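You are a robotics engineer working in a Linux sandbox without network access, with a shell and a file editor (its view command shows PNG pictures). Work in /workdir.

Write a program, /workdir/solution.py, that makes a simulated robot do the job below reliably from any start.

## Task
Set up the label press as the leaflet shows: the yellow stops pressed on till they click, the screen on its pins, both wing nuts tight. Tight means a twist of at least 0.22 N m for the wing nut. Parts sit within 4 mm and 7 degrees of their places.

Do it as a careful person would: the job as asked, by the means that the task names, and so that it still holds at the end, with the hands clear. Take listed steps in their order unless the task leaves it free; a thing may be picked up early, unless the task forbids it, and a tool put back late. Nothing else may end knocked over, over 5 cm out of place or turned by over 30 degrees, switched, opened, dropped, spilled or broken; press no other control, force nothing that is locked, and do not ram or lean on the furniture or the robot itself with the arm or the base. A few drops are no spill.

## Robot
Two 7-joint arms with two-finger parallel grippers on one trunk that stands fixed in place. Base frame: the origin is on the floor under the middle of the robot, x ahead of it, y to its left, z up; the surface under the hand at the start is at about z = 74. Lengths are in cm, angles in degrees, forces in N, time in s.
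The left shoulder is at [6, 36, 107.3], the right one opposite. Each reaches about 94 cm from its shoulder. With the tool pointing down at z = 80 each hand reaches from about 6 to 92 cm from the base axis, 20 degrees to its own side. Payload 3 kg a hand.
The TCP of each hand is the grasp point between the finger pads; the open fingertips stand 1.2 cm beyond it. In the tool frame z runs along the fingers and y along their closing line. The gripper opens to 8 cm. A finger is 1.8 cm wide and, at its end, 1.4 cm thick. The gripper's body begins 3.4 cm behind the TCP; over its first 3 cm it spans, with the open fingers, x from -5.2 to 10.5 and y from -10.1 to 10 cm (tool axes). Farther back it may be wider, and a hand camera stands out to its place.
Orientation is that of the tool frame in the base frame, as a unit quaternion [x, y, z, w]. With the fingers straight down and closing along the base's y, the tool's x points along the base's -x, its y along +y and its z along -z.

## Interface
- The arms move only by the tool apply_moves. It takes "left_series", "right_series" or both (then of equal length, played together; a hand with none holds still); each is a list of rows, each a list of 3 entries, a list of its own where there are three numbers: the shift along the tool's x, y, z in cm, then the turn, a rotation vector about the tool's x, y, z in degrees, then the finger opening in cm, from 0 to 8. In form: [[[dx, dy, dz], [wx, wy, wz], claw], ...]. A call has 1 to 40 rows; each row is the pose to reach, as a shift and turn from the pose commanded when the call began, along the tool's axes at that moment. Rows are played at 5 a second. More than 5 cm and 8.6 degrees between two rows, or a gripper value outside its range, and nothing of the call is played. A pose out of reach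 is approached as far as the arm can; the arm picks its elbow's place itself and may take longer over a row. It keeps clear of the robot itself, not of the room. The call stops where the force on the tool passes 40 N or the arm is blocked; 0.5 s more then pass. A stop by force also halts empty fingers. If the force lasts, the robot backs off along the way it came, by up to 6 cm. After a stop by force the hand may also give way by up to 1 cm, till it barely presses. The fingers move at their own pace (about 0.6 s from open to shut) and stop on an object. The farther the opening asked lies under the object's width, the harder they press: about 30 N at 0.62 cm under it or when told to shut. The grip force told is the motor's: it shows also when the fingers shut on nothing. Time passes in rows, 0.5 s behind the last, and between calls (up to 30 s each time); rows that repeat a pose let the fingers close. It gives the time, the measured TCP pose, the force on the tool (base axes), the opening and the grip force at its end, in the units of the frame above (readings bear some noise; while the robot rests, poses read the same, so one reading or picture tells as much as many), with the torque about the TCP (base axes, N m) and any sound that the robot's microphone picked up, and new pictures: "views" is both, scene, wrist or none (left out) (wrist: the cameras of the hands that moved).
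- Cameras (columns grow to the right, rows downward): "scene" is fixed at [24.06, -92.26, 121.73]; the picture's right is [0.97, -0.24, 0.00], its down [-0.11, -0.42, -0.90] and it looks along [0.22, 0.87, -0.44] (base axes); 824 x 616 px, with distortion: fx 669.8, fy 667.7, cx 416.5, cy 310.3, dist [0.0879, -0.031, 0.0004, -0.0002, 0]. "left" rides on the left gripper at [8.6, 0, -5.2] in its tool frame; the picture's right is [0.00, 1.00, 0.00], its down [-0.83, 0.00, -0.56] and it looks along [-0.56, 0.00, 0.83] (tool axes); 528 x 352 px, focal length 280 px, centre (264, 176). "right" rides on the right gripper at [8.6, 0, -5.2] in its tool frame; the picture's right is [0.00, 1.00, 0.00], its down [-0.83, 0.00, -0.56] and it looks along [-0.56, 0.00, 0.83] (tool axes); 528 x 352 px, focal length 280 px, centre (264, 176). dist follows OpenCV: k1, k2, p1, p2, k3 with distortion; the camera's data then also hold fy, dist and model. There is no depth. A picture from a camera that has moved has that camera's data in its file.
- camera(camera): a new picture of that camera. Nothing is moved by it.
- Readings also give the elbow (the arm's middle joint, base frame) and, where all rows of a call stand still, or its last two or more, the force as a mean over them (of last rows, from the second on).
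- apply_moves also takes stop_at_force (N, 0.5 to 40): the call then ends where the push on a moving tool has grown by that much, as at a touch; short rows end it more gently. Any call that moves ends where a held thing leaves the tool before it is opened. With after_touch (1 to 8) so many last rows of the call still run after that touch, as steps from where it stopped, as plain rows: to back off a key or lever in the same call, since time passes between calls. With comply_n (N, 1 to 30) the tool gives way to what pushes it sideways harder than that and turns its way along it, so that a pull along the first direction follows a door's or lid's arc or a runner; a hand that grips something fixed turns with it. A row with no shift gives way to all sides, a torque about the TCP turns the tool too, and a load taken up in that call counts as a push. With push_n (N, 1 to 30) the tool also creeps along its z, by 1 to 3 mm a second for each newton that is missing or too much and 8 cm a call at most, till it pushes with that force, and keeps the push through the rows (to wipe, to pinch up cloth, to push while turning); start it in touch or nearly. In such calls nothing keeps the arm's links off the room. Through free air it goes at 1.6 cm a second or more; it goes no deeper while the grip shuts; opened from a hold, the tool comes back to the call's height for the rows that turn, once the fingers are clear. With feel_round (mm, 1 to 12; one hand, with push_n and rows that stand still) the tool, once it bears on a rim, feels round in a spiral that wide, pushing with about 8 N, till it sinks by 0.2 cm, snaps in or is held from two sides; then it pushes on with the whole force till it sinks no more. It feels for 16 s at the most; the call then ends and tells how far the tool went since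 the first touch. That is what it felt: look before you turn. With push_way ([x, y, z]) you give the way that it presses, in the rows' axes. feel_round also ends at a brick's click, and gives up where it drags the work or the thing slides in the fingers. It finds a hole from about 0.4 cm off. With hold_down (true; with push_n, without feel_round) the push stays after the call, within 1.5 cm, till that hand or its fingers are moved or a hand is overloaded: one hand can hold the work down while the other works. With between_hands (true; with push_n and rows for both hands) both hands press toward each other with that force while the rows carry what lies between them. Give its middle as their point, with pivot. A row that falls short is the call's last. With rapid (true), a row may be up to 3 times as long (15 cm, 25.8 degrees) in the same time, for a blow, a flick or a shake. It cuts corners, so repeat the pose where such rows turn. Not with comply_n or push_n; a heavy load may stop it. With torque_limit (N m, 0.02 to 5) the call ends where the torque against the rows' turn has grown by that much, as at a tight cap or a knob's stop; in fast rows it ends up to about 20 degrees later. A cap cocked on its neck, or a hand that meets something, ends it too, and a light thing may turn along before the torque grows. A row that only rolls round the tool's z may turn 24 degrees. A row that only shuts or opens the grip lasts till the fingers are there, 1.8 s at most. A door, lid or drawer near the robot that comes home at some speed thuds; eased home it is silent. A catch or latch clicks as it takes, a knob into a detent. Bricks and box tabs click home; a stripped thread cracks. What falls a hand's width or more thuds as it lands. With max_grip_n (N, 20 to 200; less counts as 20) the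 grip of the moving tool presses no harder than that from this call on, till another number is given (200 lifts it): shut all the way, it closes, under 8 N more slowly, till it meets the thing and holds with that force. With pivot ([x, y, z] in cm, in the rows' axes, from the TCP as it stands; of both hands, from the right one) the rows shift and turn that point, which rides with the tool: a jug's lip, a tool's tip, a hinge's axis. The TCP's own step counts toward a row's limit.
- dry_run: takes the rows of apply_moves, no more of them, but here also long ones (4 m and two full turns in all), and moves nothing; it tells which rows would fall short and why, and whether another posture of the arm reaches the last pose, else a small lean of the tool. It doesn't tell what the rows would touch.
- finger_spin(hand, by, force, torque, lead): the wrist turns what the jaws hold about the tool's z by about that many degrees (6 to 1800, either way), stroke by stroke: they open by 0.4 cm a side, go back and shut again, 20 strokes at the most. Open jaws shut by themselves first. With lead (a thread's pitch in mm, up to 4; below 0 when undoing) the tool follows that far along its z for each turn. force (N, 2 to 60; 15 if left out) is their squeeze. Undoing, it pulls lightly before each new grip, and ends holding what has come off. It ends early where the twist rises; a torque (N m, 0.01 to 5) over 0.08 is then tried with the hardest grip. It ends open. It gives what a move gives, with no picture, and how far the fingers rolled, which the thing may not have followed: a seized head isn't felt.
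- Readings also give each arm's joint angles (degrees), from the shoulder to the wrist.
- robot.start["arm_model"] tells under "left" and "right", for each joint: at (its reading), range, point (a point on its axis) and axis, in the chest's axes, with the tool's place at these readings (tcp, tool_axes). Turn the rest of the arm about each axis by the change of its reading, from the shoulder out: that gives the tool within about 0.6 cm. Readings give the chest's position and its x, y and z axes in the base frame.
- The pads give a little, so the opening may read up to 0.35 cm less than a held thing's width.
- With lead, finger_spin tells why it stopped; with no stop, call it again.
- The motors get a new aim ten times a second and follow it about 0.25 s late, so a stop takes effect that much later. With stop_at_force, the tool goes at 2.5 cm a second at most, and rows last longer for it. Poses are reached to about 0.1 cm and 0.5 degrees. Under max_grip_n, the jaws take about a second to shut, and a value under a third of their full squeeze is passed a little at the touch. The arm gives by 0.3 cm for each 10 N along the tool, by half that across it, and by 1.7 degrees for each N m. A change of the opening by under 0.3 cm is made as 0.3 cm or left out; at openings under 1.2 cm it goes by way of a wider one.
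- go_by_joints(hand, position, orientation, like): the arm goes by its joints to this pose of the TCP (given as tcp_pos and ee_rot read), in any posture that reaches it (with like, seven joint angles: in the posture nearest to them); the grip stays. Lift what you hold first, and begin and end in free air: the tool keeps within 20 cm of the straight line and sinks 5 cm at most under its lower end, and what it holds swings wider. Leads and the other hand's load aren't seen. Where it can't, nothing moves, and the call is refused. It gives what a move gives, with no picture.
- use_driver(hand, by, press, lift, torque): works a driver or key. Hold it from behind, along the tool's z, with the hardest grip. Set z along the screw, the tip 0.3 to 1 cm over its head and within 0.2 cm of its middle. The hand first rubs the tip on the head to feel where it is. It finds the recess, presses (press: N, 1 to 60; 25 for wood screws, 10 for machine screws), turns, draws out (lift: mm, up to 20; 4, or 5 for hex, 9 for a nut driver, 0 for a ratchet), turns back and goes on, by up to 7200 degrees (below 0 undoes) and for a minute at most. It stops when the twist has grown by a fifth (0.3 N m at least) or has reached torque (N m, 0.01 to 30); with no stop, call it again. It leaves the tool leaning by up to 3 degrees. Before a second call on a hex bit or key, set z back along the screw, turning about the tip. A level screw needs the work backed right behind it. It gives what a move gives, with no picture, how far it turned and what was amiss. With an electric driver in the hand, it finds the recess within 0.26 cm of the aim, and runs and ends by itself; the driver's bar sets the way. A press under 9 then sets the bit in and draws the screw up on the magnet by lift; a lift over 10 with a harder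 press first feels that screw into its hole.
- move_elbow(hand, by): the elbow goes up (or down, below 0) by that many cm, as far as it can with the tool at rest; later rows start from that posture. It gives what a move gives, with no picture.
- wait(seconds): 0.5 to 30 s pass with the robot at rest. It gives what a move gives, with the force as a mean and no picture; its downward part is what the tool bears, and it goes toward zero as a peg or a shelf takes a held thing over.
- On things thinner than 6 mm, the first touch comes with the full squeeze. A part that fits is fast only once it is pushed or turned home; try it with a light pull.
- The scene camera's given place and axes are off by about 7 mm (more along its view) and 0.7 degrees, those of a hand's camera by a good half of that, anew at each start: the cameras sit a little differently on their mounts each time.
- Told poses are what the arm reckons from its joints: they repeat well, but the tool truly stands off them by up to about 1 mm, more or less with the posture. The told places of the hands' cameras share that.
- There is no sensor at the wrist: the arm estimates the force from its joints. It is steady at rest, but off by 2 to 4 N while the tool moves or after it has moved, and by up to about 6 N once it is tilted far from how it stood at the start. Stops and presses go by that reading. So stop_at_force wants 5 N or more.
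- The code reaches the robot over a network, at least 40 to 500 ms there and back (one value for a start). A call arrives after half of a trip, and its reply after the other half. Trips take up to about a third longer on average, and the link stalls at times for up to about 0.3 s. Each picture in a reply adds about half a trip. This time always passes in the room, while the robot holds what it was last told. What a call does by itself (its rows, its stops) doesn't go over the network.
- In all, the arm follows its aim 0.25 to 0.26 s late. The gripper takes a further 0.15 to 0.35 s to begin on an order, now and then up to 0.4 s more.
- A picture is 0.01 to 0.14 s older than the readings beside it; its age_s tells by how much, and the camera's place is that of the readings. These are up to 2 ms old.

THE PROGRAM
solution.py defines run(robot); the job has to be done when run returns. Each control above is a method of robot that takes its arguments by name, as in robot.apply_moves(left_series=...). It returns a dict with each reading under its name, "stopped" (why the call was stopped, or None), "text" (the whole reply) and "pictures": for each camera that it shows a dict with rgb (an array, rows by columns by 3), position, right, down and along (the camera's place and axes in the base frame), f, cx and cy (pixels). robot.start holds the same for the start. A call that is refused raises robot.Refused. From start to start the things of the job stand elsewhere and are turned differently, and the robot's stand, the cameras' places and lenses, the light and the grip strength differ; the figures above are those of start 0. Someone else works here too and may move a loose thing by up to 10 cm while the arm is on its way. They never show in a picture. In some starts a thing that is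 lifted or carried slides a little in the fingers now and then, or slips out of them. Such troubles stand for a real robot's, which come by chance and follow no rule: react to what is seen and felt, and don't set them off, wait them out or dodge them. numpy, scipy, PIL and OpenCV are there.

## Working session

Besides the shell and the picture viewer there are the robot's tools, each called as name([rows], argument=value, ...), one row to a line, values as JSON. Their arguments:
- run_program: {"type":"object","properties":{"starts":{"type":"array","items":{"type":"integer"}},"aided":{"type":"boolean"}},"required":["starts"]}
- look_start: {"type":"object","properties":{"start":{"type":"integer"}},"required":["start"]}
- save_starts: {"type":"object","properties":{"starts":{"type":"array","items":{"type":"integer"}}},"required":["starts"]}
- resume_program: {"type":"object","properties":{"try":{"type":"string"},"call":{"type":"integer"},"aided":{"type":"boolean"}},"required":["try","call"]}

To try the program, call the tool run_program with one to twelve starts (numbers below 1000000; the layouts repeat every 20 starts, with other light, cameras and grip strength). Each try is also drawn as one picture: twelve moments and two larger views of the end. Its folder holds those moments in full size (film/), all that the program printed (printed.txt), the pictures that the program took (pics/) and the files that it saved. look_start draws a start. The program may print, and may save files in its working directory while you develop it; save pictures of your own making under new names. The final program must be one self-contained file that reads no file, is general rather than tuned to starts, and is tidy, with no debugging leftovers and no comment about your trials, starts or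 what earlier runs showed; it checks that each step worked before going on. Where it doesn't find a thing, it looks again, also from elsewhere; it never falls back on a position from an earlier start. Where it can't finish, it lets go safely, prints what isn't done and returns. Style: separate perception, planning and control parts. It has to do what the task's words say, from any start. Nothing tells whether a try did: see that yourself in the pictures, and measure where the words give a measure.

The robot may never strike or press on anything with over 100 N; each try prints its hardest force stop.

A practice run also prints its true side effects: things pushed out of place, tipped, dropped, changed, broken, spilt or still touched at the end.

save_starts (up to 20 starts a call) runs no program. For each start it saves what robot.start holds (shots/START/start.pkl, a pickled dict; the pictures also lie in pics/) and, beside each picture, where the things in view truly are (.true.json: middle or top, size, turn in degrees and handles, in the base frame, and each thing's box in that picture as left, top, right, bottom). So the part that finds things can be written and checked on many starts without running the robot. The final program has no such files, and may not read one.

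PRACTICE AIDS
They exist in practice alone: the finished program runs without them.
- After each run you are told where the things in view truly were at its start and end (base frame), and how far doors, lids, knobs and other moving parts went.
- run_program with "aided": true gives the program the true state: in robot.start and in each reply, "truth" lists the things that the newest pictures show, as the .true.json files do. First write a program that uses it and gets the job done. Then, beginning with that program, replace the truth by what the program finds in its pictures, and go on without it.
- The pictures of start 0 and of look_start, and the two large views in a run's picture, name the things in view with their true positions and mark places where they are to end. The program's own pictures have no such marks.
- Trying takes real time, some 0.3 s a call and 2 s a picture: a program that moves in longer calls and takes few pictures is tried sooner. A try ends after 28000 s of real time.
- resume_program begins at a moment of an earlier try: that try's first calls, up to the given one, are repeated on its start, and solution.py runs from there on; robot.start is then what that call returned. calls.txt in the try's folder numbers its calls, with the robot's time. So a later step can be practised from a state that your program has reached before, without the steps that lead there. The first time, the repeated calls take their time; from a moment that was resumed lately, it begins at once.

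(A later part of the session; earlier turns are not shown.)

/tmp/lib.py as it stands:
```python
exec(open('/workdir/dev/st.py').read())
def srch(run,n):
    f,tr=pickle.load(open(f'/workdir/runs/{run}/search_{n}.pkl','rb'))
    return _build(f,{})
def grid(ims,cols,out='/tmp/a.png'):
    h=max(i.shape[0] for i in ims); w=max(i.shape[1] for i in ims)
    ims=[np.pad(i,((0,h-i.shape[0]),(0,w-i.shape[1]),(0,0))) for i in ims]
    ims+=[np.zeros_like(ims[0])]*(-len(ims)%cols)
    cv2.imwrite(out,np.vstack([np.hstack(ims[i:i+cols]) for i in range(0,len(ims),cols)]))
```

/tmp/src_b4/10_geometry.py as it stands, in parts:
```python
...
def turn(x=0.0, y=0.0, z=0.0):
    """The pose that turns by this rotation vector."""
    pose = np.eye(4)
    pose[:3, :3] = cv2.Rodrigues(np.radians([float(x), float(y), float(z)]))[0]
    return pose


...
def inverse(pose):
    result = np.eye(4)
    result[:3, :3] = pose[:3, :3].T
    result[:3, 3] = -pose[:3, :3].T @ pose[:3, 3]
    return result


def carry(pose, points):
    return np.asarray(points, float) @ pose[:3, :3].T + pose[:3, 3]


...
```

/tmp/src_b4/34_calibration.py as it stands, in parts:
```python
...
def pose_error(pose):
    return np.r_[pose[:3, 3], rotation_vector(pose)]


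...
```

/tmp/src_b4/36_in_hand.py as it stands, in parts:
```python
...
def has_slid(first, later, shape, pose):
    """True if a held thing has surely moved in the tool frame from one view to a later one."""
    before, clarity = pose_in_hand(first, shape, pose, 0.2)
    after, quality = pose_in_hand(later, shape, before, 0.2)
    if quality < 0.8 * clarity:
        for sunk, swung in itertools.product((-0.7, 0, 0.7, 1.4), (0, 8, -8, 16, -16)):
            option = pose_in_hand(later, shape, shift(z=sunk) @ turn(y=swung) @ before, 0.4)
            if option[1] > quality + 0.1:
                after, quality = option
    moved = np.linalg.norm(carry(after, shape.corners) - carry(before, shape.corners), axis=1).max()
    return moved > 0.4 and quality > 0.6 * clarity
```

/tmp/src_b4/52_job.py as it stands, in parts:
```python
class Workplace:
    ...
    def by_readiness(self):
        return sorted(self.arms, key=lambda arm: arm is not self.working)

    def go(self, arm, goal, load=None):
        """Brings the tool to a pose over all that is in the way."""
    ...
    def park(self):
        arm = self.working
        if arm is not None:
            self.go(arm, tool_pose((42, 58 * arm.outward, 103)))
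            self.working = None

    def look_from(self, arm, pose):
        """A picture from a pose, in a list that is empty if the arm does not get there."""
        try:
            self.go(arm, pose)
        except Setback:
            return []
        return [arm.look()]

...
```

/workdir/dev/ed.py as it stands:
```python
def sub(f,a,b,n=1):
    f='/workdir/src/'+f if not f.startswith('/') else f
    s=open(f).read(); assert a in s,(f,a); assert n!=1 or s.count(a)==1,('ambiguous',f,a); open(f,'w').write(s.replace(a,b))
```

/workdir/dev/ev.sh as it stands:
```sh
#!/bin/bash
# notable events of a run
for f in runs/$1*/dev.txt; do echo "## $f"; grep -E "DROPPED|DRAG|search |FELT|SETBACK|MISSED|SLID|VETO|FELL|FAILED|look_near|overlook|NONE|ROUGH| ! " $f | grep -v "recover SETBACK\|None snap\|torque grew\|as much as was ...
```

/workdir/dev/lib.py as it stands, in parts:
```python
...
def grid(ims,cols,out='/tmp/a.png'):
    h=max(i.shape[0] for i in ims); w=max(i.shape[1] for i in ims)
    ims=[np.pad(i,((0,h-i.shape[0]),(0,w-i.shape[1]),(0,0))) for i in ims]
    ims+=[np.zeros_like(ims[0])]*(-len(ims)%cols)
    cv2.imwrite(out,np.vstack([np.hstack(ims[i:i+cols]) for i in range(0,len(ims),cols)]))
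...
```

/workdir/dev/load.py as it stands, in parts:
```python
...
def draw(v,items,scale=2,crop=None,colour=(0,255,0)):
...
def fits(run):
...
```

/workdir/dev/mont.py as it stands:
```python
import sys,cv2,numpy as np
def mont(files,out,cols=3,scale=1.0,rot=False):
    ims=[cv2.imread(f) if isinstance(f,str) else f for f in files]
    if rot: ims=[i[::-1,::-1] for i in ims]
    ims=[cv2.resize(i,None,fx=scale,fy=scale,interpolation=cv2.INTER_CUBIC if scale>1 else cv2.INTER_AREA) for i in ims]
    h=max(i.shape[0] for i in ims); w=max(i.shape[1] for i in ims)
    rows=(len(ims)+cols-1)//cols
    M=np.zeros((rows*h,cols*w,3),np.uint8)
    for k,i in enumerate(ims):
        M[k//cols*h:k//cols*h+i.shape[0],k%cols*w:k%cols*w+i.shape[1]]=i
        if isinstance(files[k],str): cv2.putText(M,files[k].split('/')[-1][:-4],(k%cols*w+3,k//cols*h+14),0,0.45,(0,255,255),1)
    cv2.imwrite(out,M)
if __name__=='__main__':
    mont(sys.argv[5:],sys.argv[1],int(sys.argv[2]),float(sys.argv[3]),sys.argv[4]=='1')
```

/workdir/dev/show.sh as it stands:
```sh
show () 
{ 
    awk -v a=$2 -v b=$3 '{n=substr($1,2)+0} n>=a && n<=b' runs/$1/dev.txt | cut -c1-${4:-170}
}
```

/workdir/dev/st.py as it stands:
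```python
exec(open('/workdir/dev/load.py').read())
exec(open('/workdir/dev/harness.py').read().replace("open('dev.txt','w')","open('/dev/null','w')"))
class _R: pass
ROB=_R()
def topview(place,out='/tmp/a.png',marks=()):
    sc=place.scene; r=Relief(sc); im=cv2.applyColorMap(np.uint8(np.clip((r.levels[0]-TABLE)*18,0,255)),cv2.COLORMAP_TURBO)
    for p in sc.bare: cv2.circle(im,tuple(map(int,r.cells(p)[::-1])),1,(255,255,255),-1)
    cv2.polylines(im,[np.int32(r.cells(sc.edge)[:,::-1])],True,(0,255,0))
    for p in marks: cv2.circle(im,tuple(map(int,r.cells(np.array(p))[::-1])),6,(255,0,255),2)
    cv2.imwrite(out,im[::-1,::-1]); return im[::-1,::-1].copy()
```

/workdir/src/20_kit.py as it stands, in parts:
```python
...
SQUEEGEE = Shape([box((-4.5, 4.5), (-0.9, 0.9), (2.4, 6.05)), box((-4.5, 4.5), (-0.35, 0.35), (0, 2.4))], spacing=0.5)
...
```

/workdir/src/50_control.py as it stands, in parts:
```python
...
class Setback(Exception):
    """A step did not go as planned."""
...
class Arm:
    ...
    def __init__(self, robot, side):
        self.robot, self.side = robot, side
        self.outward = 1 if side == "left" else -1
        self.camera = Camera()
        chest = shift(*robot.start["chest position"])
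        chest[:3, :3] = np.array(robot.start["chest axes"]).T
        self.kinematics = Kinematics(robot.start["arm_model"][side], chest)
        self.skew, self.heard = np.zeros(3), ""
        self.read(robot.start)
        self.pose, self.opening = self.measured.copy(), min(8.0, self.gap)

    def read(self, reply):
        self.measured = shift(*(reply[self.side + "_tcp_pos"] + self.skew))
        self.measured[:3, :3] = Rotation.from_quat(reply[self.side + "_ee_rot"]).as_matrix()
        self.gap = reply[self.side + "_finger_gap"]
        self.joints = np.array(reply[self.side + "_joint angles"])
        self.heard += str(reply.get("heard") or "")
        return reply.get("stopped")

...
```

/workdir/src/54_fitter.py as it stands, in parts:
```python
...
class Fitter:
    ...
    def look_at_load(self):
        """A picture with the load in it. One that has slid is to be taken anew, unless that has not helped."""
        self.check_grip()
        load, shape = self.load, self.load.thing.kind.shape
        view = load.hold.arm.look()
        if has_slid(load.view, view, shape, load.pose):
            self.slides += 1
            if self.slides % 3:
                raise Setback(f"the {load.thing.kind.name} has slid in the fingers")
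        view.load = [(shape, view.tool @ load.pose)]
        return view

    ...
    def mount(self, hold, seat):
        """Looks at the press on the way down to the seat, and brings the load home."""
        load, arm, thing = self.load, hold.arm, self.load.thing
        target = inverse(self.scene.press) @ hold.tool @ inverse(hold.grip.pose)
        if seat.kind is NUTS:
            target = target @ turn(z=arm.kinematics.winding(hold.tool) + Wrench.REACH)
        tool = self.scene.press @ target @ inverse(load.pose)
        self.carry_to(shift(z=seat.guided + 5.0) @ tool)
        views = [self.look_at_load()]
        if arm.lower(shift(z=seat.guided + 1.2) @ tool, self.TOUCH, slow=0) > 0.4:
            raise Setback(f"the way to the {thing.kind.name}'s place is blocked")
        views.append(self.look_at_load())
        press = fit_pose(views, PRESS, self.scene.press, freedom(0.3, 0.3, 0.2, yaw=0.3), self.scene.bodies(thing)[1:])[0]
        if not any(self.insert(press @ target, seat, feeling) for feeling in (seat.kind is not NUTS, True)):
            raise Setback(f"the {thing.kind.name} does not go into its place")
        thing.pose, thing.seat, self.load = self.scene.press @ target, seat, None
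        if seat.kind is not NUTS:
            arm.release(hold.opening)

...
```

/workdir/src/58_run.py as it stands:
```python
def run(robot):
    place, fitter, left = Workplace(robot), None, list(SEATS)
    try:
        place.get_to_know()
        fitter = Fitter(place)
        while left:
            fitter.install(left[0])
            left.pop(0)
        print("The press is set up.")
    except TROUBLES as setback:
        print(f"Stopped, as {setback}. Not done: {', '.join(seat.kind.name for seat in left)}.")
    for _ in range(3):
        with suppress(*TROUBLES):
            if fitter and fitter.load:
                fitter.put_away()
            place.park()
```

```bash
cd /workdir; dev/ev.sh 040 170 16; for s in 31 32 34 39; do tail -1 runs/040_start$s/dev.txt; done
```

```text
## runs/040_start31/dev.txt
[29] overlook
[134]   ! apply_moves stopped in row 3 (left hand): it sank and bears again, or is held from two sides; the commanded pose is now the measured one snap
[134] enter FELT [ 0.11 -0.04]
[137] next_transfer yellow stop  ROUGH right [ 43.6 -24.8  75.5] yaw 90 pitch 14 c19 -> [ 71.8 -40.3  75.5] yaw 60 pitch 14 c13 
[187]   ! apply_moves stopped in row 6 (right hand): the held thing left the tool; the commanded pose is now the measured one 
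[188] mount SETBACK the yellow stop is not where it was
[194] look_near yellow stop [46.72 -7.93 75.  ] True [array([46.71, -7.9 , 76.72])]
[280] recheck SETBACK the screen is not where it was
[280] take SETBACK the screen is not where it was
[287] look_near screen [57.8  19.71 75.  ] True [array([50.15, 19.54, 75.  ])]
[338] enter FELT [ 0.12 -0.1 ]
[338] insert MISSED
[342] enter FELT [0.27 0.27]
[343] insert MISSED
[343] mount SETBACK the washer does not go into its place
[493]   ! apply_moves stopped in row 18 (right hand): the held thing left the tool; the commanded pose is now the measured one 
## runs/040_start32/dev.txt
[29] overlook
[141]   ! apply_moves stopped in row 3 (right hand): it sank and bears again, or is held from two sides; the commanded pose is now the measured one 
[141] enter FELT [ 0.03 -0.02]
[145] next_transfer yellow stop  ROUGH right [50.   0.3 75.3] yaw 0 pitch 0 c6 -> [ 63.9 -18.   75.3] yaw 60 pitch 0 c2 
[147] take SETBACK the yellow stop lies turned another way
[147] next_transfer yellow stop  ROUGH left [50.   0.3 75.3] yaw 0 pitch 0 c5 -> [47.9  0.  75.3] yaw 30 pitch -0 c3 
[215] take SETBACK the platen is not where it was
[219] look_near platen [67.21 46.45 74.93] True [array([73.08, 47.65, 75.  ])]
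[337]   ! apply_moves stopped in row 9 (right hand): the held thing left the tool; the commanded pose is now the measured one 
[337] right FELL SHORT at [ 78.4 -29.7  84.3] yaw -4 pitch -0 goal [72.  -3.  87.6] yaw -0 pitch -0 20 joints [ 5. 47.  0. 82. -1. 51. 10.] [ 5. 47. -0. 82. -0. 51. 10.]
[338] mount SETBACK the washer is not where it was
[342] look_near washer [ 78.37 -29.65  75.  ] True [array([ 79.44, -33.87,  74.11])]
[590]   ! apply_moves stopped in row 5 (right hand): the held thing left the tool; the commanded pose is now the measured one 
[590] right FELL SHORT at [ 51.8 -36.4  85.3] yaw -22 pitch -0 goal [ 60.9 -10.5  88.4] yaw -0 pitch -0 17 joints [ 16.  10. -16. 146.   6.  25.  18.] [ -0.   9.  -0. 146
[591] mount SETBACK the squeegee is not where it was
[595] look_near squeegee [ 51.8  -36.38  75.  ] True [array([ 51.06, -39.42,  77.03])]
## runs/040_start34/dev.txt
[29] overlook
[551] has_slid SLID
[551] mount SETBACK the squeegee has slid in the fingers
[567] has_slid SLID
[567] mount SETBACK the squeegee has slid in the fingers
[581] has_slid SLID
[583] has_slid SLID
[583] mount SETBACK the squeegee has slid in the fingers
## runs/040_start39/dev.txt
[29] overlook
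[164] has_slid SLID
[164] mount SETBACK the platen has slid in the fingers
[309]   ! apply_moves stopped in row 16 (right hand): the held thing left the tool; the commanded pose is now the measured one 
[309] right FELL SHORT at [ 62.4 -37.3  82.6] yaw -30 pitch 15 goal [ 62.5 -37.4  82.6] yaw -30 pitch 58 26 joints [ 10.  31. -14. 113.  18.  52.  15.] [ -4.  30.   1. 11
[310] set_down SETBACK the wing nut is not where it was
[314] look_near wing nut [ 62.4  -37.34  75.  ] True [array([ 39.7 , -18.42,  74.75]), array([ 65.15, -46.28,  74.75])]
[395] next_transfer wing nut  ROUGH left [ 39.7 -18.1  75.3] yaw 180 pitch 0 c8 -> [50.1 12.6 75.3] yaw 30 pitch -0 c5 
[412] recheck SETBACK the wing nut is not where it was
[412] take SETBACK the wing nut is not where it was
[418] look_near wing nut [50.06 12.83 74.75] True [array([51.01, 12.34, 74.68])]
[558] recheck SETBACK the ink pot is not where it was
[558] take SETBACK the ink pot is not where it was
[562] look_near ink pot [49.69 31.56 76.83] True [array([57.35, 31.92, 76.83])]
[570]   ! apply_moves stopped in row 4 (left hand): the held thing left the tool; the commanded pose is now the measured one 
[570] left FELL SHORT at [57.4 31.5 84.1] yaw -1 pitch -0 goal [51.  -1.1 87.2] yaw -75 pitch -0 18 joints [-23.  20.  26. 134. -18.  30.  17.] [  5.  18.   0. 134.   0. 
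[700] END cpu 110
[660] END cpu 96
[609] END cpu 81
[668] END cpu 89
```

View /workdir/runs/040_start32/film.png

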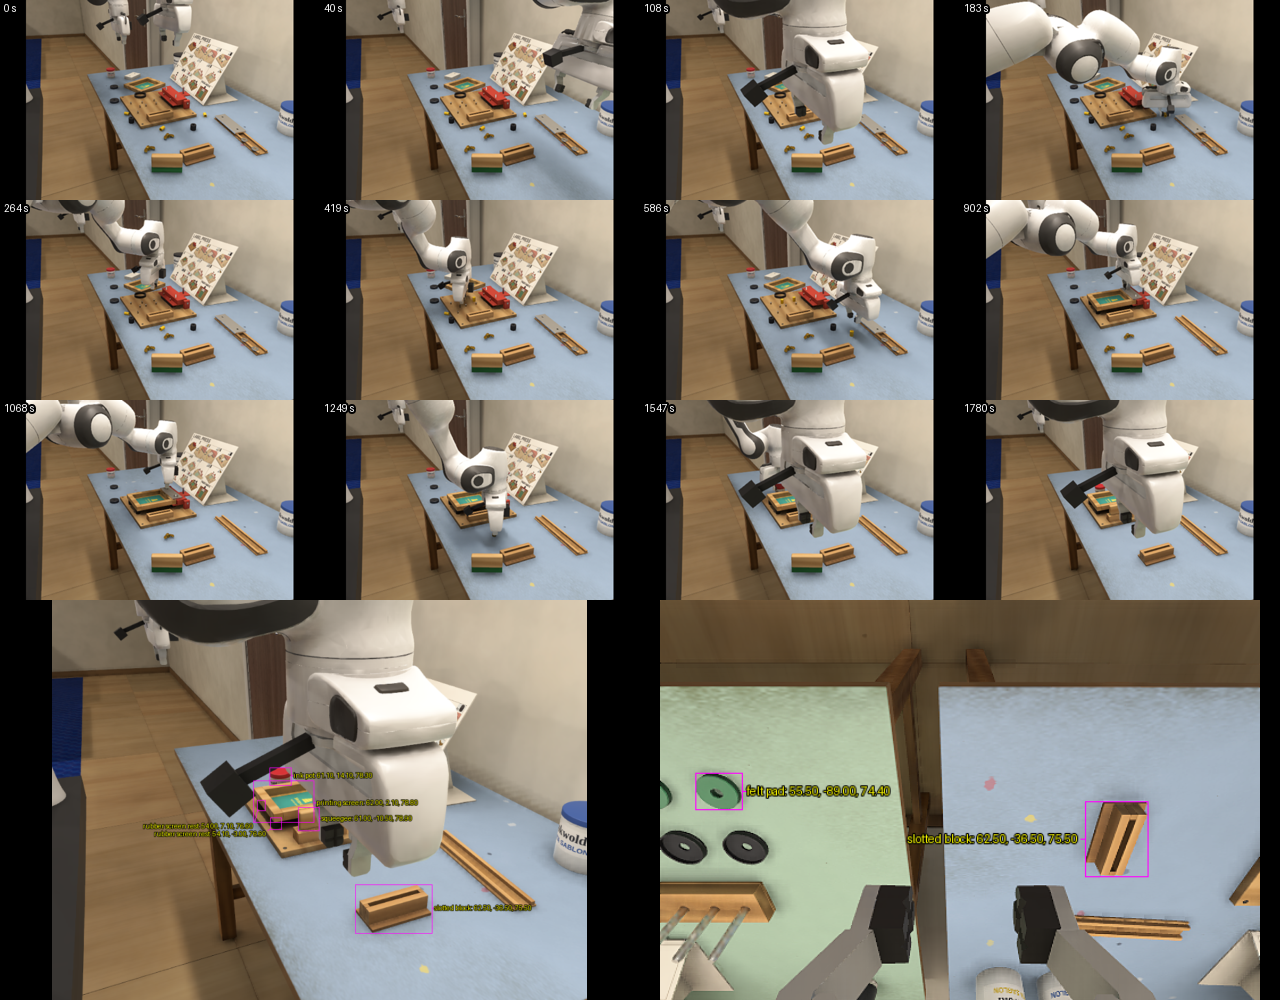

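```bash
cd /workdir; . dev/show.sh; show 040_start31 325 375 170 | head -40; echo; show 040_start31 490 700 150 | grep -v "lower 8\|set_opening\|t: \|advance SET" | head -70; echo; show 040_start34 535 610 170 | grep -v "advance SET"
```

```text
[327] lower 8.0 short 0.29 miss [ 0.05 -0.01] F [-1.4  0.5  6.3]
[329] set_opening 0.0 gap 2.07 grip 32.1
[330] take in hand off nominal [ 0.06  0.   -0.1 ]
[337] lower 8.0 short 0.78 miss [0.12 0.01] F [ 0.  -1.6  0.7]
[338] enter FELT [ 0.12 -0.1 ]
[338] insert MISSED
[341] lower 8.0 short 0.71 miss [0.02 0.1 ] F [ 1.8 -1.1  1.6]
[342] enter FELT [0.27 0.27]
[343] lower 8.0 short 0.55 miss [-0.02  0.  ] F [-0.5 -1.2  3. ]
[343] insert MISSED
[343] mount SETBACK the washer does not go into its place
[343] advance SETBACK the washer does not go into its place
[346] lower 8.0 short 0.67 miss [-0.36 -0.17] F [-0.5 -0.6  0. ]
[349] next_transfer washer   right [47.6 13.9 75.2] yaw -0 pitch 0 c0 -> [62.  -2.9 81.6] yaw 90 pitch 0 c0 FINAL
[351] recheck washer q 0.76 cert 0.0 [47.77 13.71 74.11] None
[355] lower 8.0 short 0.48 miss [-0.    0.01] F [-0.2 -0.5 -0.3]
[357] set_opening 0.0 gap 2.0 grip 32.0
[358] take in hand off nominal [-0.02  0.    0.03]
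[364] lower 8.0 short 0.07 miss [-0.    0.04] F [-0.3 -0.2  0. ]
[368] confirm True  [(0.67, array([-0.02, -0.02]))]
[368] == checkpoint step 9
[368] next_transfer washer   right [ 61.2 -45.4  76.4] yaw -1 pitch 0 c0 -> [ 62.  -12.9  81.6] yaw 0 pitch 0 c0 FINAL
[370] recheck washer q 0.73 cert 0.0 [ 61.25 -45.44  75.31] None
[374] lower 8.0 short 0.34 miss [-0.06 -0.04] F [-0.6 -0.5  0.5]

[492] take in hand off nominal [-0.05 -0.01 -0.03]
[493]   ! apply_moves stopped in row 18 (right hand): the held thing left the tool; the commanded pose is now the measured one 
[493] right FELL SHORT at [ 72.6 -48.3  78.9] yaw 19 pitch 0 goal [ 74.  -40.5  82.6] yaw -90 pitch 58 47 joints [  8.  48. -21.  95.  23.  42. -43.] 
[494] set_down SETBACK the wing nut is not where it was
[500] look_near wing nut [ 72.6  -48.33  75.  ] True [array([ 76.46, -45.18,  74.65])]
[500] next_transfer wing nut   right [ 76.6 -44.8  75.4] yaw 70 pitch 2 c5 -> [ 74.4 -39.9  75.5] yaw 10 pitch 0 c4 
[500] cramped UNWIND right [ 75.9 -41.7  84.8] yaw -80 pitch -8 [ 32.  52. -43.  91.  34.  50.  60.] [-2. 41. -2. 92. -9. 45. 84.]
[504] recheck wing nut q 0.72 cert 0.0 [ 76.48 -45.17  74.65] None
[509] take in hand off nominal [ 0.14 -0.02  0.02]
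[514] next_transfer wing nut   right [ 74.2 -39.9  75.5] yaw 10 pitch 0 c4 -> [48.1 14.1 75.6] yaw 180 pitch -27 c5 
[516] recheck wing nut q 0.76 cert 0.0 [ 73.81 -39.93  74.71] None
[521] take in hand off nominal [ 0.09 -0.01 -0.05]
[526] next_transfer wing nut   left [47.1 14.2 75.3] yaw -1 pitch -0 c11 -> [48.5 14.4 76.6] yaw 30 pitch 58 c6 
[526] cramped UNWIND right [48.2 14.2 78.6] yaw 180 pitch -27 [  14.   63.   43.   80.  -22.   69. -124.] [  43.   52.    2.   80.   17.   68. -144.]
[531] recheck wing nut q 0.61 cert 0.0 [48.68 14.45 74.75] None
[538] take in hand off nominal [ 0.02  0.01 -0.09]
[543] next_transfer wing nut   right [49.1 14.7 75.9] yaw 46 pitch -2 c0 -> [ 62.  -12.9  82.5] yaw 0 pitch 0 c0 FINAL
[546] recheck wing nut q 0.59 cert 0.0 [49.22 14.89 75.07] None
[551] take in hand off nominal [-0.07 -0.03  0.02]
[563] engage True 
[608]   ! apply_moves stopped in row 17 (right hand): the torque grew by the amount asked; the commanded pose is now the measured one 
[608] stroke True [ 28.  31.  -6. 115.   5.  34.  41.]
[609]   ! apply_moves stopped in row 6 (right hand): the torque grew by the amount asked; the commanded pose is now the measured one 
[609] stroke True [ 30.  31.  -8. 115.   7.  34.  51.]
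[612] tighten
[612] == checkpoint step 12
[612] next_transfer counterweight   right [38.2 14.2 75.4] yaw -0 pitch 0 c0 -> [68.6 -7.9 80. ] yaw 0 pitch 0 c0 FINAL
[616] recheck counterweight q 0.42 cert 0.0 [38.09 14.21 74.6 ] None
[621] take in hand off nominal [ 0.05 -0.    0.05]
[631] confirm True  [(0.57, array([-0.06, -0.08]))]
[631] == checkpoint step 13
[631] next_transfer counterweight   right [37.5  3.4 75.4] yaw -0 pitch 0 c2 -> [68.6 -7.9 81.2] yaw 0 pitch 0 c0 FINAL
[633] recheck counterweight q 0.44 cert 0.0 [37.38  3.38 74.6 ] None
[638] take in hand off nominal [-0.01 -0.    0.03]
[648] confirm True  [(0.55, array([-0.13, -0.01]))]
[648] == checkpoint step 14
[648] next_transfer ink pot   left [36.7 30.1 78.2] yaw -0 pitch 52 c3 -> [44.2 18.1 78.4] yaw -0 pitch 47 c3 
[651] recheck ink pot q 0.60 cert 0.0 [36.54 30.06 76.83] None
[656] take in hand off nominal [0.03 0.   0.04]
[661] next_transfer ink pot   right [44.2 18.  79.4] yaw -0 pitch -0 c1 -> [51.   4.1 80.9] yaw 75 pitch 0 c0 FINAL
[664] recheck ink pot q 0.43 cert 0.0 [44.04 17.87 76.83] None
[669] take in hand off nominal [ 0.05  0.   -0.04]
[679] confirm True  [(0.54, array([0.03, 0.13]))]
[679] == checkpoint step 15
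[679] next_transfer squeegee   right [ 50.8 -54.9  79.4] yaw 18 pitch 0 c1 -> [ 51.  -20.4  80.9] yaw 0 pitch 0 c0 FINAL
[681] recheck squeegee q 0.61 cert 0.0 [ 50.89 -54.89  77.03] None
[686] take in hand off nominal [ 0.02 -0.02  0.07]
[699] confirm True  [(0.57, array([-0.01,  0.05]))]
[700] END cpu 110

[538] confirm True  [(0.49, array([-0.1 , -0.16]))]
[538] == checkpoint step 15
[538] next_transfer squeegee   right [ 45.3 -62.3  79.4] yaw -32 pitch 0 c1 -> [ 51.1 -25.4  80.9] yaw 0 pitch 0 c1 FINAL
[538] cramped UNWIND right [51.1 -1.  84. ] yaw 74 pitch 0 [ -4.  33.  42. 121. -36.  39. -13.] [ 38.  25.  -0. 123.  -1.  33. -36.]
[542] recheck squeegee q 0.41 cert 0.0 [ 45.57 -62.61  77.03] None
[545] lower 8.0 short -0.08 miss [-0.03  0.01] F [-1.1  0.2 -0.2]
[546] set_opening 0.0 gap 1.78 grip 20.9
[547] take in hand off nominal [-0.08 -0.03 -0.1 ]
[551] has_slid SLID
[551] mount SETBACK the squeegee has slid in the fingers
[553] lower 8.0 short 0.24 miss [0.15 0.  ] F [ 0.   1.1 -0.9]
[556] next_transfer squeegee   right [ 52.3 -62.9  79.4] yaw 0 pitch 0 c0 -> [ 51.1 -25.4  80.9] yaw -180 pitch 0 c1 FINAL
[558] recheck squeegee q 0.52 cert 0.0 [ 52.48 -62.93  77.03] None
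[561] lower 8.0 short 0.09 miss [ 0.07 -0.03] F [-0.4  0.2  0. ]
[562] set_opening 0.0 gap 1.76 grip 21.4
[563] take in hand off nominal [ 0.08 -0.02  0.1 ]
[567] has_slid SLID
[567] mount SETBACK the squeegee has slid in the fingers
[569] lower 8.0 short 0.06 miss [ 0.14 -0.05] F [-1.2  0.2  0.8]
[572] next_transfer squeegee   right [ 52.1 -63.   79.4] yaw 0 pitch 0 c0 -> [ 51.1 -25.4  80.9] yaw 0 pitch 0 c16 FINAL
[574] recheck squeegee q 0.45 cert 0.0 [ 52.21 -63.02  77.03] None
[577] lower 8.0 short 0.03 miss [0.09 0.01] F [-0.5  0.7 -0.3]
[578] set_opening 0.0 gap 1.76 grip 21.3
[579] take in hand off nominal [ 0.11 -0.04  0.02]
[581] has_slid SLID
[583] has_slid SLID
[583] mount SETBACK the squeegee has slid in the fingers
[585] lower 8.0 short 0.14 miss [-0.03 -0.03] F [-0.4  0.3 -1.5]
[588] next_transfer squeegee   right [ 51.9 -63.   79.4] yaw -0 pitch -0 c0 -> [ 51.1 -25.4  80.9] yaw -180 pitch 0 c16 FINAL
[590] recheck squeegee q 0.51 cert 0.0 [ 51.81 -63.02  77.03] None
[593] lower 8.0 short 0.00 miss [-0.01 -0.  ] F [-0.1  0.2  0.2]
[594] set_opening 0.0 gap 1.76 grip 20.0
[595] take in hand off nominal [-0.03 -0.    0.02]
[602] lower 8.0 short 0.01 miss [0.01 0.02] F [0.2 1.1 0. ]
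[604] lower 8.0 short 0.11 miss [-0.07  0.07] F [-5.7  0.8  3.7]
[608] confirm True  [(0.67, array([-0.16,  0.05]))]
[609] END cpu 81
```

```bash
cd /workdir; cat > /tmp/s1.py <<'E'
exec(open('/workdir/dev/lib.py').read())
F=fits('040_start34')
print(type(F),len(F))
import inspect
print(open('/workdir/dev/load.py').read().split('def fits')[1][:700])
E
python3 /tmp/s1.py; ls runs/040_start34/pics | tail -60 | grep png | tr '\n' ' '
```

```text
<class 'list'> 301
(run):
    out=[]; f=open(glob.glob(f'/workdir/runs/{run}*/fits.pkl')[0],'rb')
    while True:
        try: n,sh,vs,p0,(p,q),bl=pickle.load(f)
        except EOFError: return out
        views=[]
        for pic_,op,c,b,ld in vs:
            cam=Camera(); cam.correction,cam.bias=c,b; v=View(pic_,cam,op); v.load=[(globals()[s],T) for s,T in ld]; views.append(v)
        out.append(dict(n=n,name=sh,shape=globals()[sh],views=views,start=p0,pose=p,q=q,blockers=[(globals()[s],T) for s,T in bl]))
def pics_near(run,xy,r=3):
    out=[]
    for f in sorted(glob.glob(f'/workdir/runs/{run}/pics/*.json')):
        if 'scene' in f or 'true' in f: continue
        d=json.load(open(f)); T=shift(*d['position
562_left.png 564_left.png 571_left.png 576_right.png 578_right.png 581_right.png 583_right.png 585_right.png 591_right.png 595_right.png 597_right.png 601_right.png 603_right.png 605_right.png 612_right.png 614_right.png 617_right.png 619_right.png 621_right.png 629_right.png 631_right.png 634_right.png 636_right.png 638_right.png 645_right.png 647_right.png 650_right.png 652_right.png 654_right.png 664_right.png 
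```

```bash
cd /workdir; cat > /tmp/s1.py <<'E'
exec(open('/workdir/dev/lib.py').read())
F=[f for f in fits('040_start34') if f['name']=='SQUEEGEE' and f['n']>540]
ims=[]
for n in (547,551,563,567,579,581,583,595,597,599):
    g=[f for f in F if f['n']==n]
    if not g: continue
    print(n,[(round(f['q'],2),pose_error(inverse(f['views'][-1].tool)@f['pose']@turn(y=180))[[0,2,4]].round(1)) for f in g][:3],len(g))
    f=max(g[1:] or g,key=lambda f:f['q']); v=f['views'][-1]
    ims.append(draw(v,[(SQUEEGEE,f['pose'])],scale=1)[::-1,::-1][60:330,100:430].copy())
grid(ims,4)
E
python3 /tmp/s1.py
```

```text
547 [(0.64, array([-0.1,  5.3, -0. ]))] 1
551 [(0.7, array([0.2, 5.4, 2.6])), (0.52, array([0.5, 5.6, 5.8])), (0.58, array([-0.1,  5.3, -0.8]))] 22
563 [(0.63, array([ 0.1,  5.5, -0. ]))] 1
567 [(0.71, array([0.3, 5.5, 2.6])), (0.52, array([0.6, 5.7, 5.1])), (0.59, array([ 0. ,  5.4, -0.7]))] 22
579 [(0.63, array([ 0.1,  5.4, -0. ]))] 1
581 [(0.72, array([0.3, 5.5, 2.4])), (0.49, array([0.4, 5.6, 2.6])), (0.55, array([ 0.1,  5.3, -0.4]))] 22
583 [(0.72, array([0.3, 5.5, 2.4])), (0.53, array([0.6, 5.7, 5.5])), (0.57, array([ 0.1,  5.3, -0.7]))] 22
595 [(0.62, array([-0. ,  5.4,  0. ]))] 1
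597 [(0.61, array([-0. ,  5.4, -0.2])), (0.63, array([0. , 5.5, 0.4]))] 2
599 [(0.61, array([-0. ,  5.4, -0.2])), (0.61, array([0. , 5.4, 0.6]))] 2
```

View /tmp/a.png

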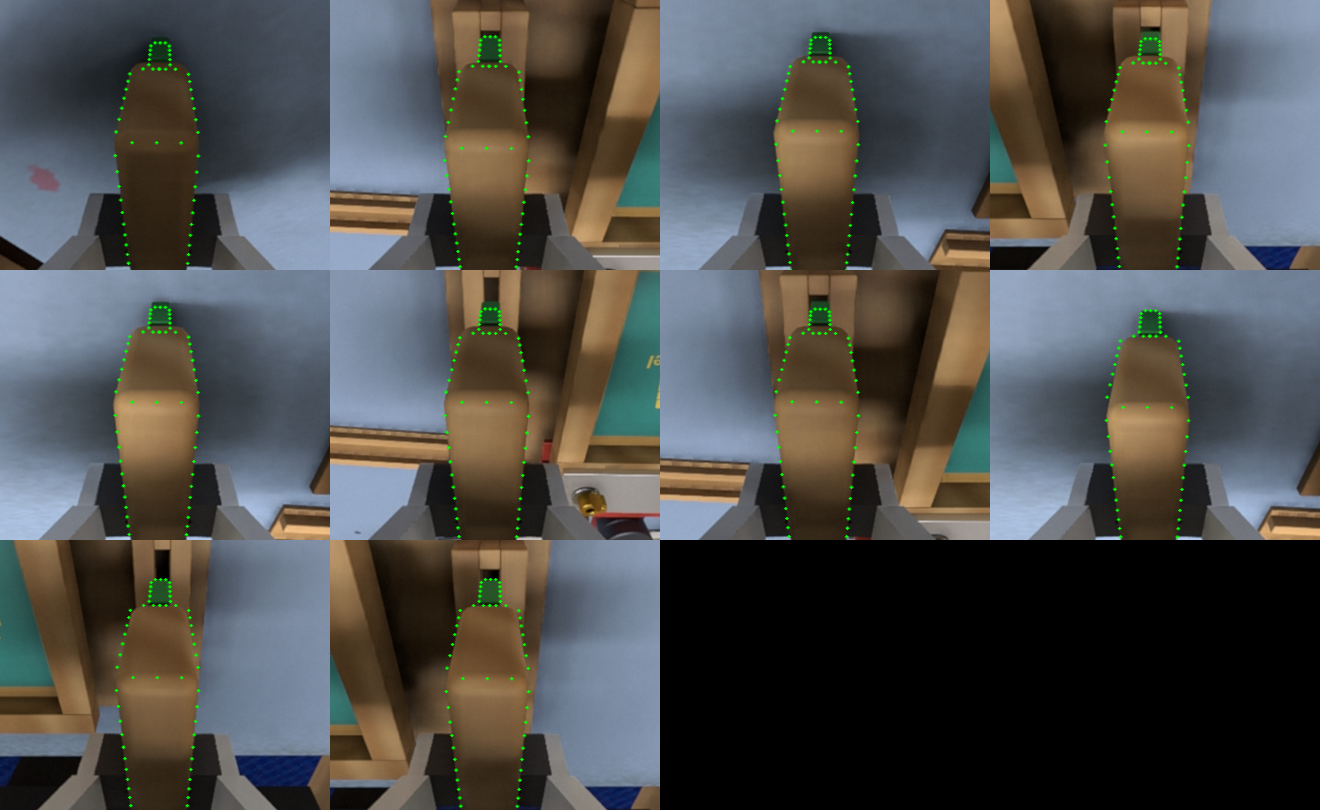

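```bash
cd /workdir; cat > /tmp/e2.py <<'E'
exec(open('/workdir/dev/ed.py').read())
sub('36_in_hand.py','''    moved = np.linalg.norm(carry(after, shape.corners) - carry(before, shape.corners), axis=1).max()
''','''    moved = min(np.linalg.norm(carry(after, shape.corners) - carry(old, shape.corners), axis=1).max() for old in (before, pose))
''')
sub('54_fitter.py','''        if has_slid(load.view, view, shape, load.pose):
            self.slides += 1
            if self.slides % 3:
                raise Setback(f"the {load.thing.kind.name} has slid in the fingers")
''','''        if self.slides < 2 and has_slid(load.view, view, shape, load.pose):
            self.slides += 1
            raise Setback(f"the {load.thing.kind.name} has slid in the fingers")
''')
sub('54_fitter.py','''        views.append(self.look_at_load())
''','''        views.append(self.look_at_load())
        self.slides = 0
''')
sub('50_control.py','''        self.pose, self.opening = self.measured.copy(), min(8.0, self.gap)
''','''        self.pose, self.home, self.opening = self.measured.copy(), self.measured.copy(), min(8.0, self.gap)
''')
sub('52_job.py','''    def look_from(self, arm, pose):''','''    def withdraw(self):
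        """Both hands go back to where they began."""
        for arm in self.by_readiness():
            self.go(arm, arm.home)
            self.working = None

    def look_from(self, arm, pose):''')
sub('58_run.py','''            place.park()''','''            return place.withdraw()''')
E
python3 /tmp/e2.py; cat src/58_run.py; python3 dev/build.py dev/harness.py dev/x_run.py
```

```text
def run(robot):
    place, fitter, left = Workplace(robot), None, list(SEATS)
    try:
        place.get_to_know()
        fitter = Fitter(place)
        while left:
            fitter.install(left[0])
            left.pop(0)
        print("The press is set up.")
    except TROUBLES as setback:
        print(f"Stopped, as {setback}. Not done: {', '.join(seat.kind.name for seat in left)}.")
    for _ in range(3):
        with suppress(*TROUBLES):
            if fitter and fitter.load:
                fitter.put_away()
            return place.withdraw()
```

run_program(starts=[41,42,43,44,45])

```text
start 41: the program ran to its end; ended at 2173 s after 656 calls; force stops 1, the hardest at 42 N; side effects: none; picture: runs/041_start41/film.png
truly, at the start (base frame, cm): white platen middle [71.8, 43.1, 75.0], turned -44.0 degrees; rubber screen rest middle [43.3, -3.4, 75.1], turned -133.0 degrees; rubber screen rest middle [53.3, -24.0, 75.1], turned -176.0 degrees; printing screen middle [70.0, 24.1, 75.0], turned -1.0 degrees; clamp bar middle [67.9, -26.2, 75.5], turned -86.0 degrees; thick washer middle [67.1, -37.5, 75.3], turned -86.0 degrees; counterweight middle [53.5, 17.7, 74.6], turned -113.0 degrees; thick washer middle [67.5, -42.9, 75.3], turned -86.0 degrees; counterweight middle [57.7, 44.4, 74.6], turned -177.0 degrees; squeegee middle [69.2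, -55.5, 77.0], turned 178.0 degrees; ink pot middle [54.3, 25.6, 76.8], turned -98.0 degrees; yellow lay stop middle [45.2, -33.5, 74.7], turned -156.0 degrees; yellow lay stop middle [44.4, -17.1, 74.7], turned 33.0 degrees; yellow lay stop middle [42.8, -26.8, 74.7], turned -58.0 degrees; wing nut middle [77.3, -22.9, 74.7], turned 178.0 degrees; wing nut middle [44.9, -46.7, 74.7], turned 53.0 degrees
truly, at the end (base frame, cm): rubber screen rest middle [49.0, 2.1, 76.6], turned -134.0 degrees; rubber screen rest middle [49.0, -8.0, 76.6], turned -179.0 degrees; printing screen middle [57.0, -2.9, 78.8], turned -90.0 degrees; clamp bar middle [67.0, -2.9, 80.1], turned -89.0 degrees; thick washer middle [67.0, 2.0, 80.5], turned 3.0 degrees; counterweight middle [53.5, 17.7, 74.6], turned -113.0 degrees; thick washer middle [67.0, -0.2, 80.5], turned -6.0 degrees; counterweight middle [57.7, 44.4, 74.6], turned -177.0 degrees; squeegee middle [69.2, -55.5, 77.0], turned 178.0 degrees; ink pot middle [54.3, 25.6, 76.8], turned -98.0 degrees; wing nut middle [77.3, -22.9, 74.7], turned 178.0 degrees; wing nut middle [44.9, -46.7, 74.7], turned 53.0 degrees; ribbed rest middle [68.2, -31.6, 74.6], turned -87.0 degrees; slotted block middle [57.5, -41.5, 75.5], turned -90.0 degrees; hinged press rail middle [68.6, -3.0, 78.5], turned to -0.0 degrees (shut 0.0, open 35.0); label press leaflet middle [92.9, 2.5, 87.3], turned -97.0 degrees
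truly, parts that move: hinged press rail turns from 0 (shut) to 35 (open) degrees: -0 at the start, -0 to -0 on the way, -0 at the end
Stopped, as no washer was found where it can be taken. Not done: washer, wing nut, wing nut, counterweight, counterweight, ink pot, squeegee.

start 42: the program ran to its end; ended at 1308 s after 575 calls; force stops 0; side effects: none; picture: runs/041_start42/film.png
truly, at the start (base frame, cm): white platen middle [57.4, 39.9, 75.0], turned -66.0 degrees; rubber screen rest middle [39.3, -12.1, 75.1], turned -94.0 degrees; rubber screen rest middle [59.0, -63.2, 75.1], turned -57.0 degrees; printing screen middle [64.6, 19.7, 75.0], turned -86.0 degrees; clamp bar middle [64.2, -38.4, 75.5], turned -89.0 degrees; thick washer middle [62.8, -49.6, 75.3], turned -89.0 degrees; counterweight middle [39.1, 2.4, 74.6], turned 121.0 degrees; thick washer middle [62.9, -55.0, 75.3], turned -89.0 degrees; counterweight middle [39.6, 11.9, 74.6], turned 47.0 degrees; squeegee middle [43.8, -48.0, 77.0], turned 104.0 degrees; ink pot middle [47.8, 26.3, 76.8], turned -167.0 degrees; yellow lay stop middle [53.2, -30.5, 74.7], turned -170.0 degrees; yellow lay stop middle [37.6, -29.1, 74.7], turned -61.0 degrees; yellow lay stop middle [65.1, -60.9, 74.7], turned 158.0 degrees; wing nut middle [39.6, -54.6, 74.7], turned 46.0 degrees; wing nut middle [46.3, -57.9, 74.7], turned 178.0 degrees
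truly, at the end (base frame, cm): rubber screen rest middle [44.0, -17.9, 76.6], turned -96.0 degrees; rubber screen rest middle [44.0, -8.0, 76.6], turned -57.0 degrees; printing screen middle [52.0, -12.9, 78.8], turned -90.0 degrees; clamp bar middle [62.0, -13.1, 80.1], turned 90.0 degrees; thick washer middle [62.0, -8.0, 80.5], turned 1.0 degrees; counterweight middle [68.7, -13.0, 80.4], turned 122.0 degrees; thick washer middle [62.0, -18.0, 80.5], turned -90.0 degrees; counterweight middle [68.6, -13.0, 79.2], turned 47.0 degrees; squeegee middle [50.9, -25.5, 78.9], turned 91.0 degrees; ink pot middle [51.0, -0.8, 78.3], turned 117.0 degrees; wing nut middle [62.0, -18.0, 81.7], turned 8.0 degrees; wing nut middle [62.0, -8.0, 81.7], turned -169.0 degrees; slotted block middle [52.5, -51.5, 75.5], turned -90.0 degrees; ribbed rest middle [64.2, -43.6, 74.6], turned -90.0 degrees; hinged press rail middle [63.6, -13.0, 78.5], turned to -0.0 degrees (shut 0.0, open 35.0)
truly, parts that move: hinged press rail turns from 0 (shut) to 35 (open) degrees: -0 at the start, -0 to -0 on the way, -0 at the end
The press is set up.

start 43: the program ran to its end; ended at 1447 s after 613 calls; force stops 0; side effects: none; picture: runs/041_start43/film.png
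truly, at the start (base frame, cm): white platen middle [34.5, 42.4, 75.0], turned -106.0 degrees; rubber screen rest middle [59.0, -5.6, 75.1], turned 146.0 degrees; rubber screen rest middle [28.7, -8.0, 75.1], turned 35.0 degrees; printing screen middle [40.8, 27.5, 75.0], turned -85.0 degrees; clamp bar middle [56.1, -28.8, 75.5], turned -87.0 degrees; thick washer middle [55.1, -40.1, 75.3], turned -87.0 degrees; counterweight middle [60.8, 15.6, 74.6], turned 121.0 degrees; thick washer middle [55.4, -45.4, 75.3], turned -87.0 degrees; counterweight middle [23.7, -0.5, 74.6], turned -142.0 degrees; squeegee middle [64.6, -35.1, 77.0], turned 12.0 degrees; ink pot middle [64.9, 37.2, 76.8], turned -29.0 degrees; yellow lay stop middle [39.2, -28.4, 74.7], turned -151.0 degrees; yellow lay stop middle [62.9, -50.4, 74.7], turned -33.0 degrees; yellow lay stop middle [46.7, -24.9, 74.7], turned 28.0 degrees; wing nut middle [30.2, 9.5, 74.7], turned -109.0 degrees; wing nut middle [29.8, -14.7, 74.7], turned -24.0 degrees
truly, at the end (base frame, cm): white platen middle [42.0, 2.1, 76.5], turned -90.0 degrees; rubber screen rest middle [34.0, -3.0, 76.6], turned 115.0 degrees; rubber screen rest middle [34.0, 7.0, 76.6], turned 36.0 degrees; printing screen middle [42.0, 2.0, 78.8], turned -90.0 degrees; clamp bar middle [52.0, 2.0, 80.1], turned -90.0 degrees; thick washer middle [52.0, -2.9, 80.5], turned -90.0 degrees; counterweight middle [58.6, 2.0, 79.2], turned 122.0 degrees; thick washer middle [52.0, 6.9, 80.5], turned 0.0 degrees; counterweight middle [58.6, 1.9, 80.4], turned -142.0 degrees; squeegee middle [40.9, -10.5, 78.9], turned 91.0 degrees; ink pot middle [41.2, 13.9, 78.3], turned -103.0 degrees; wing nut middle [52.0, 7.0, 81.7], turned 30.0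 degrees; wing nut middle [52.0, -3.0, 81.7], turned 16.0 degrees; hinged press rail middle [53.6, 2.0, 78.5], turned to -0.0 degrees (shut 0.0, open 35.0); ribbed rest middle [56.3, -34.5, 74.6], turned -87.0 degrees; slotted block middle [42.5, -36.5, 75.5], turned -90.0 degrees
truly, parts that move: hinged press rail turns from 0 (shut) to 35 (open) degrees: -0 at the start, -0 to -0 on the way, -0 at the end
The press is set up.

start 44: the program ran to its end; ended at 1666 s after 665 calls; force stops 0; side effects: none; picture: runs/041_start44/film.png
truly, at the start (base frame, cm): white platen middle [53.5, 39.3, 75.0], turned 152.0 degrees; rubber screen rest middle [63.2, -41.5, 75.1], turned -12.0 degrees; rubber screen rest middle [29.5, -29.1, 75.1], turned 131.0 degrees; printing screen middle [49.6, 15.3, 75.0], turned -89.0 degrees; clamp bar middle [53.9, -35.9, 75.5], turned -86.0 degrees; thick washer middle [53.2, -47.2, 75.3], turned -86.0 degrees; counterweight middle [28.5, -1.9, 74.6], turned 91.0 degrees; thick washer middle [53.6, -52.6, 75.3], turned -86.0 degrees; counterweight middle [35.8, 17.2, 74.6], turned -72.0 degrees; squeegee middle [59.7, -57.7, 74.9], turned 85.0 degrees; ink pot middle [34.3, 31.5, 76.8], turned -161.0 degrees; yellow lay stop middle [36.3, -53.4, 74.7], turned 69.0 degrees; yellow lay stop middle [58.1, -19.1, 74.7], turned -74.0 degrees; yellow lay stop middle [63.8, -36.8, 74.7], turned 113.0 degrees; wing nut middle [29.2, -21.5, 74.7], turned -98.0 degrees; wing nut middle [45.3, -25.0, 74.7], turned -49.0 degrees
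truly, at the end (base frame, cm): rubber screen rest middle [34.0, -3.0, 76.6], turned -12.0 degrees; rubber screen rest middle [34.1, -13.0, 76.6], turned 117.0 degrees; printing screen middle [42.0, -8.0, 78.8], turned -90.0 degrees; clamp bar middle [52.0, -8.1, 80.1], turned 90.0 degrees; thick washer middle [52.0, -3.0, 80.5], turned 0.0 degrees; counterweight middle [58.7, -8.0, 79.2], turned -88.0 degrees; thick washer middle [51.9, -13.0, 80.5], turned 0.0 degrees; counterweight middle [58.6, -8.0, 80.4], turned -72.0 degrees; squeegee middle [41.0, -20.4, 78.9], turned -90.0 degrees; ink pot middle [41.0, 3.9, 78.3], turned -86.0 degrees; wing nut middle [52.0, -3.0, 81.7], turned -136.0 degrees; wing nut middle [52.0, -13.0, 81.7], turned 18.0 degrees; ribbed rest middle [54.0, -41.4, 74.6], turned -87.0 degrees; slotted block middle [42.5, -46.5, 75.5], turned -90.0 degrees; hinged press rail middle [53.6, -8.0, 78.5], turned to -0.0 degrees (shut 0.0, open 35.0); label press leaflet middle [72.9, -4.1, 87.3], turned -86.0 degrees
truly, parts that move: hinged press rail turns from 0 (shut) to 35 (open) degrees: -0 at the start, -0 to -0 on the way, -0 at the end
The press is set up.

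start 45: the program ran to its end; ended at 1595 s after 683 calls; force stops 0; side effects: none; picture: runs/041_start45/film.png
truly, at the start (base frame, cm): white platen middle [68.9, 47.1, 75.0], turned -132.0 degrees; rubber screen rest middle [36.5, -17.0, 75.1], turned -140.0 degrees; rubber screen rest middle [59.3, -38.1, 75.1], turned 58.0 degrees; printing screen middle [47.3, 27.3, 75.0], turned 102.0 degrees; clamp bar middle [52.2, -25.8, 75.5], turned -91.0 degrees; thick washer middle [50.5, -37.0, 75.3], turned -91.0 degrees; counterweight middle [44.5, 57.2, 74.6], turned 134.0 degrees; thick washer middle [50.4, -42.4, 75.3], turned -91.0 degrees; counterweight middle [29.7, 18.8, 74.6], turned 178.0 degrees; squeegee middle [71.8, -21.5, 77.0], turned -144.0 degrees; ink pot middle [36.1, 44.5, 76.8], turned -142.0 degrees; yellow lay stop middle [46.7, -27.5, 74.7], turned 40.0 degrees; yellow lay stop middle [37.5, -28.2, 74.7], turned 76.0 degrees; yellow lay stop middle [32.5, -14.6, 74.7], turned 178.0 degrees; wing nut middle [59.5, -6.5, 74.7], turned -54.0 degrees; wing nut middle [59.9, -20.9, 74.7], turned 11.0 degrees
truly, at the end (base frame, cm): rubber screen rest middle [34.0, 7.1, 76.6], turned -68.0 degrees; rubber screen rest middle [33.9, -3.0, 76.6], turned 59.0 degrees; printing screen middle [41.9, 1.9, 78.8], turned -90.0 degrees; clamp bar middle [52.0, 2.1, 80.1], turned -90.0 degrees; thick washer middle [52.0, -3.0, 80.5], turned -90.0 degrees; counterweight middle [58.5, 2.0, 80.4], turned 134.0 degrees; thick washer middle [52.0, 7.0, 80.5], turned -179.0 degrees; counterweight middle [58.5, 2.0, 79.2], turned -165.0 degrees; squeegee middle [40.9, -10.5, 78.9], turned -90.0 degrees; ink pot middle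 [41.2, 14.0, 78.3], turned 35.0 degrees; wing nut middle [52.0, 7.0, 81.7], turned -125.0 degrees; wing nut middle [52.0, -3.0, 81.7], turned 7.0 degrees; hinged press rail middle [53.6, 2.0, 78.5], turned to -0.0 degrees (shut 0.0, open 35.0); ribbed rest middle [51.9, -31.3, 74.6], turned -92.0 degrees; slotted block middle [42.5, -36.5, 75.5], turned -90.0 degrees; label press leaflet middle [78.9, 8.0, 87.3], turned -85.0 degrees
truly, parts that move: hinged press rail turns from 0 (shut) to 35 (open) degrees: -0 at the start, -0 to -0 on the way, -0 at the end
The press is set up.
```

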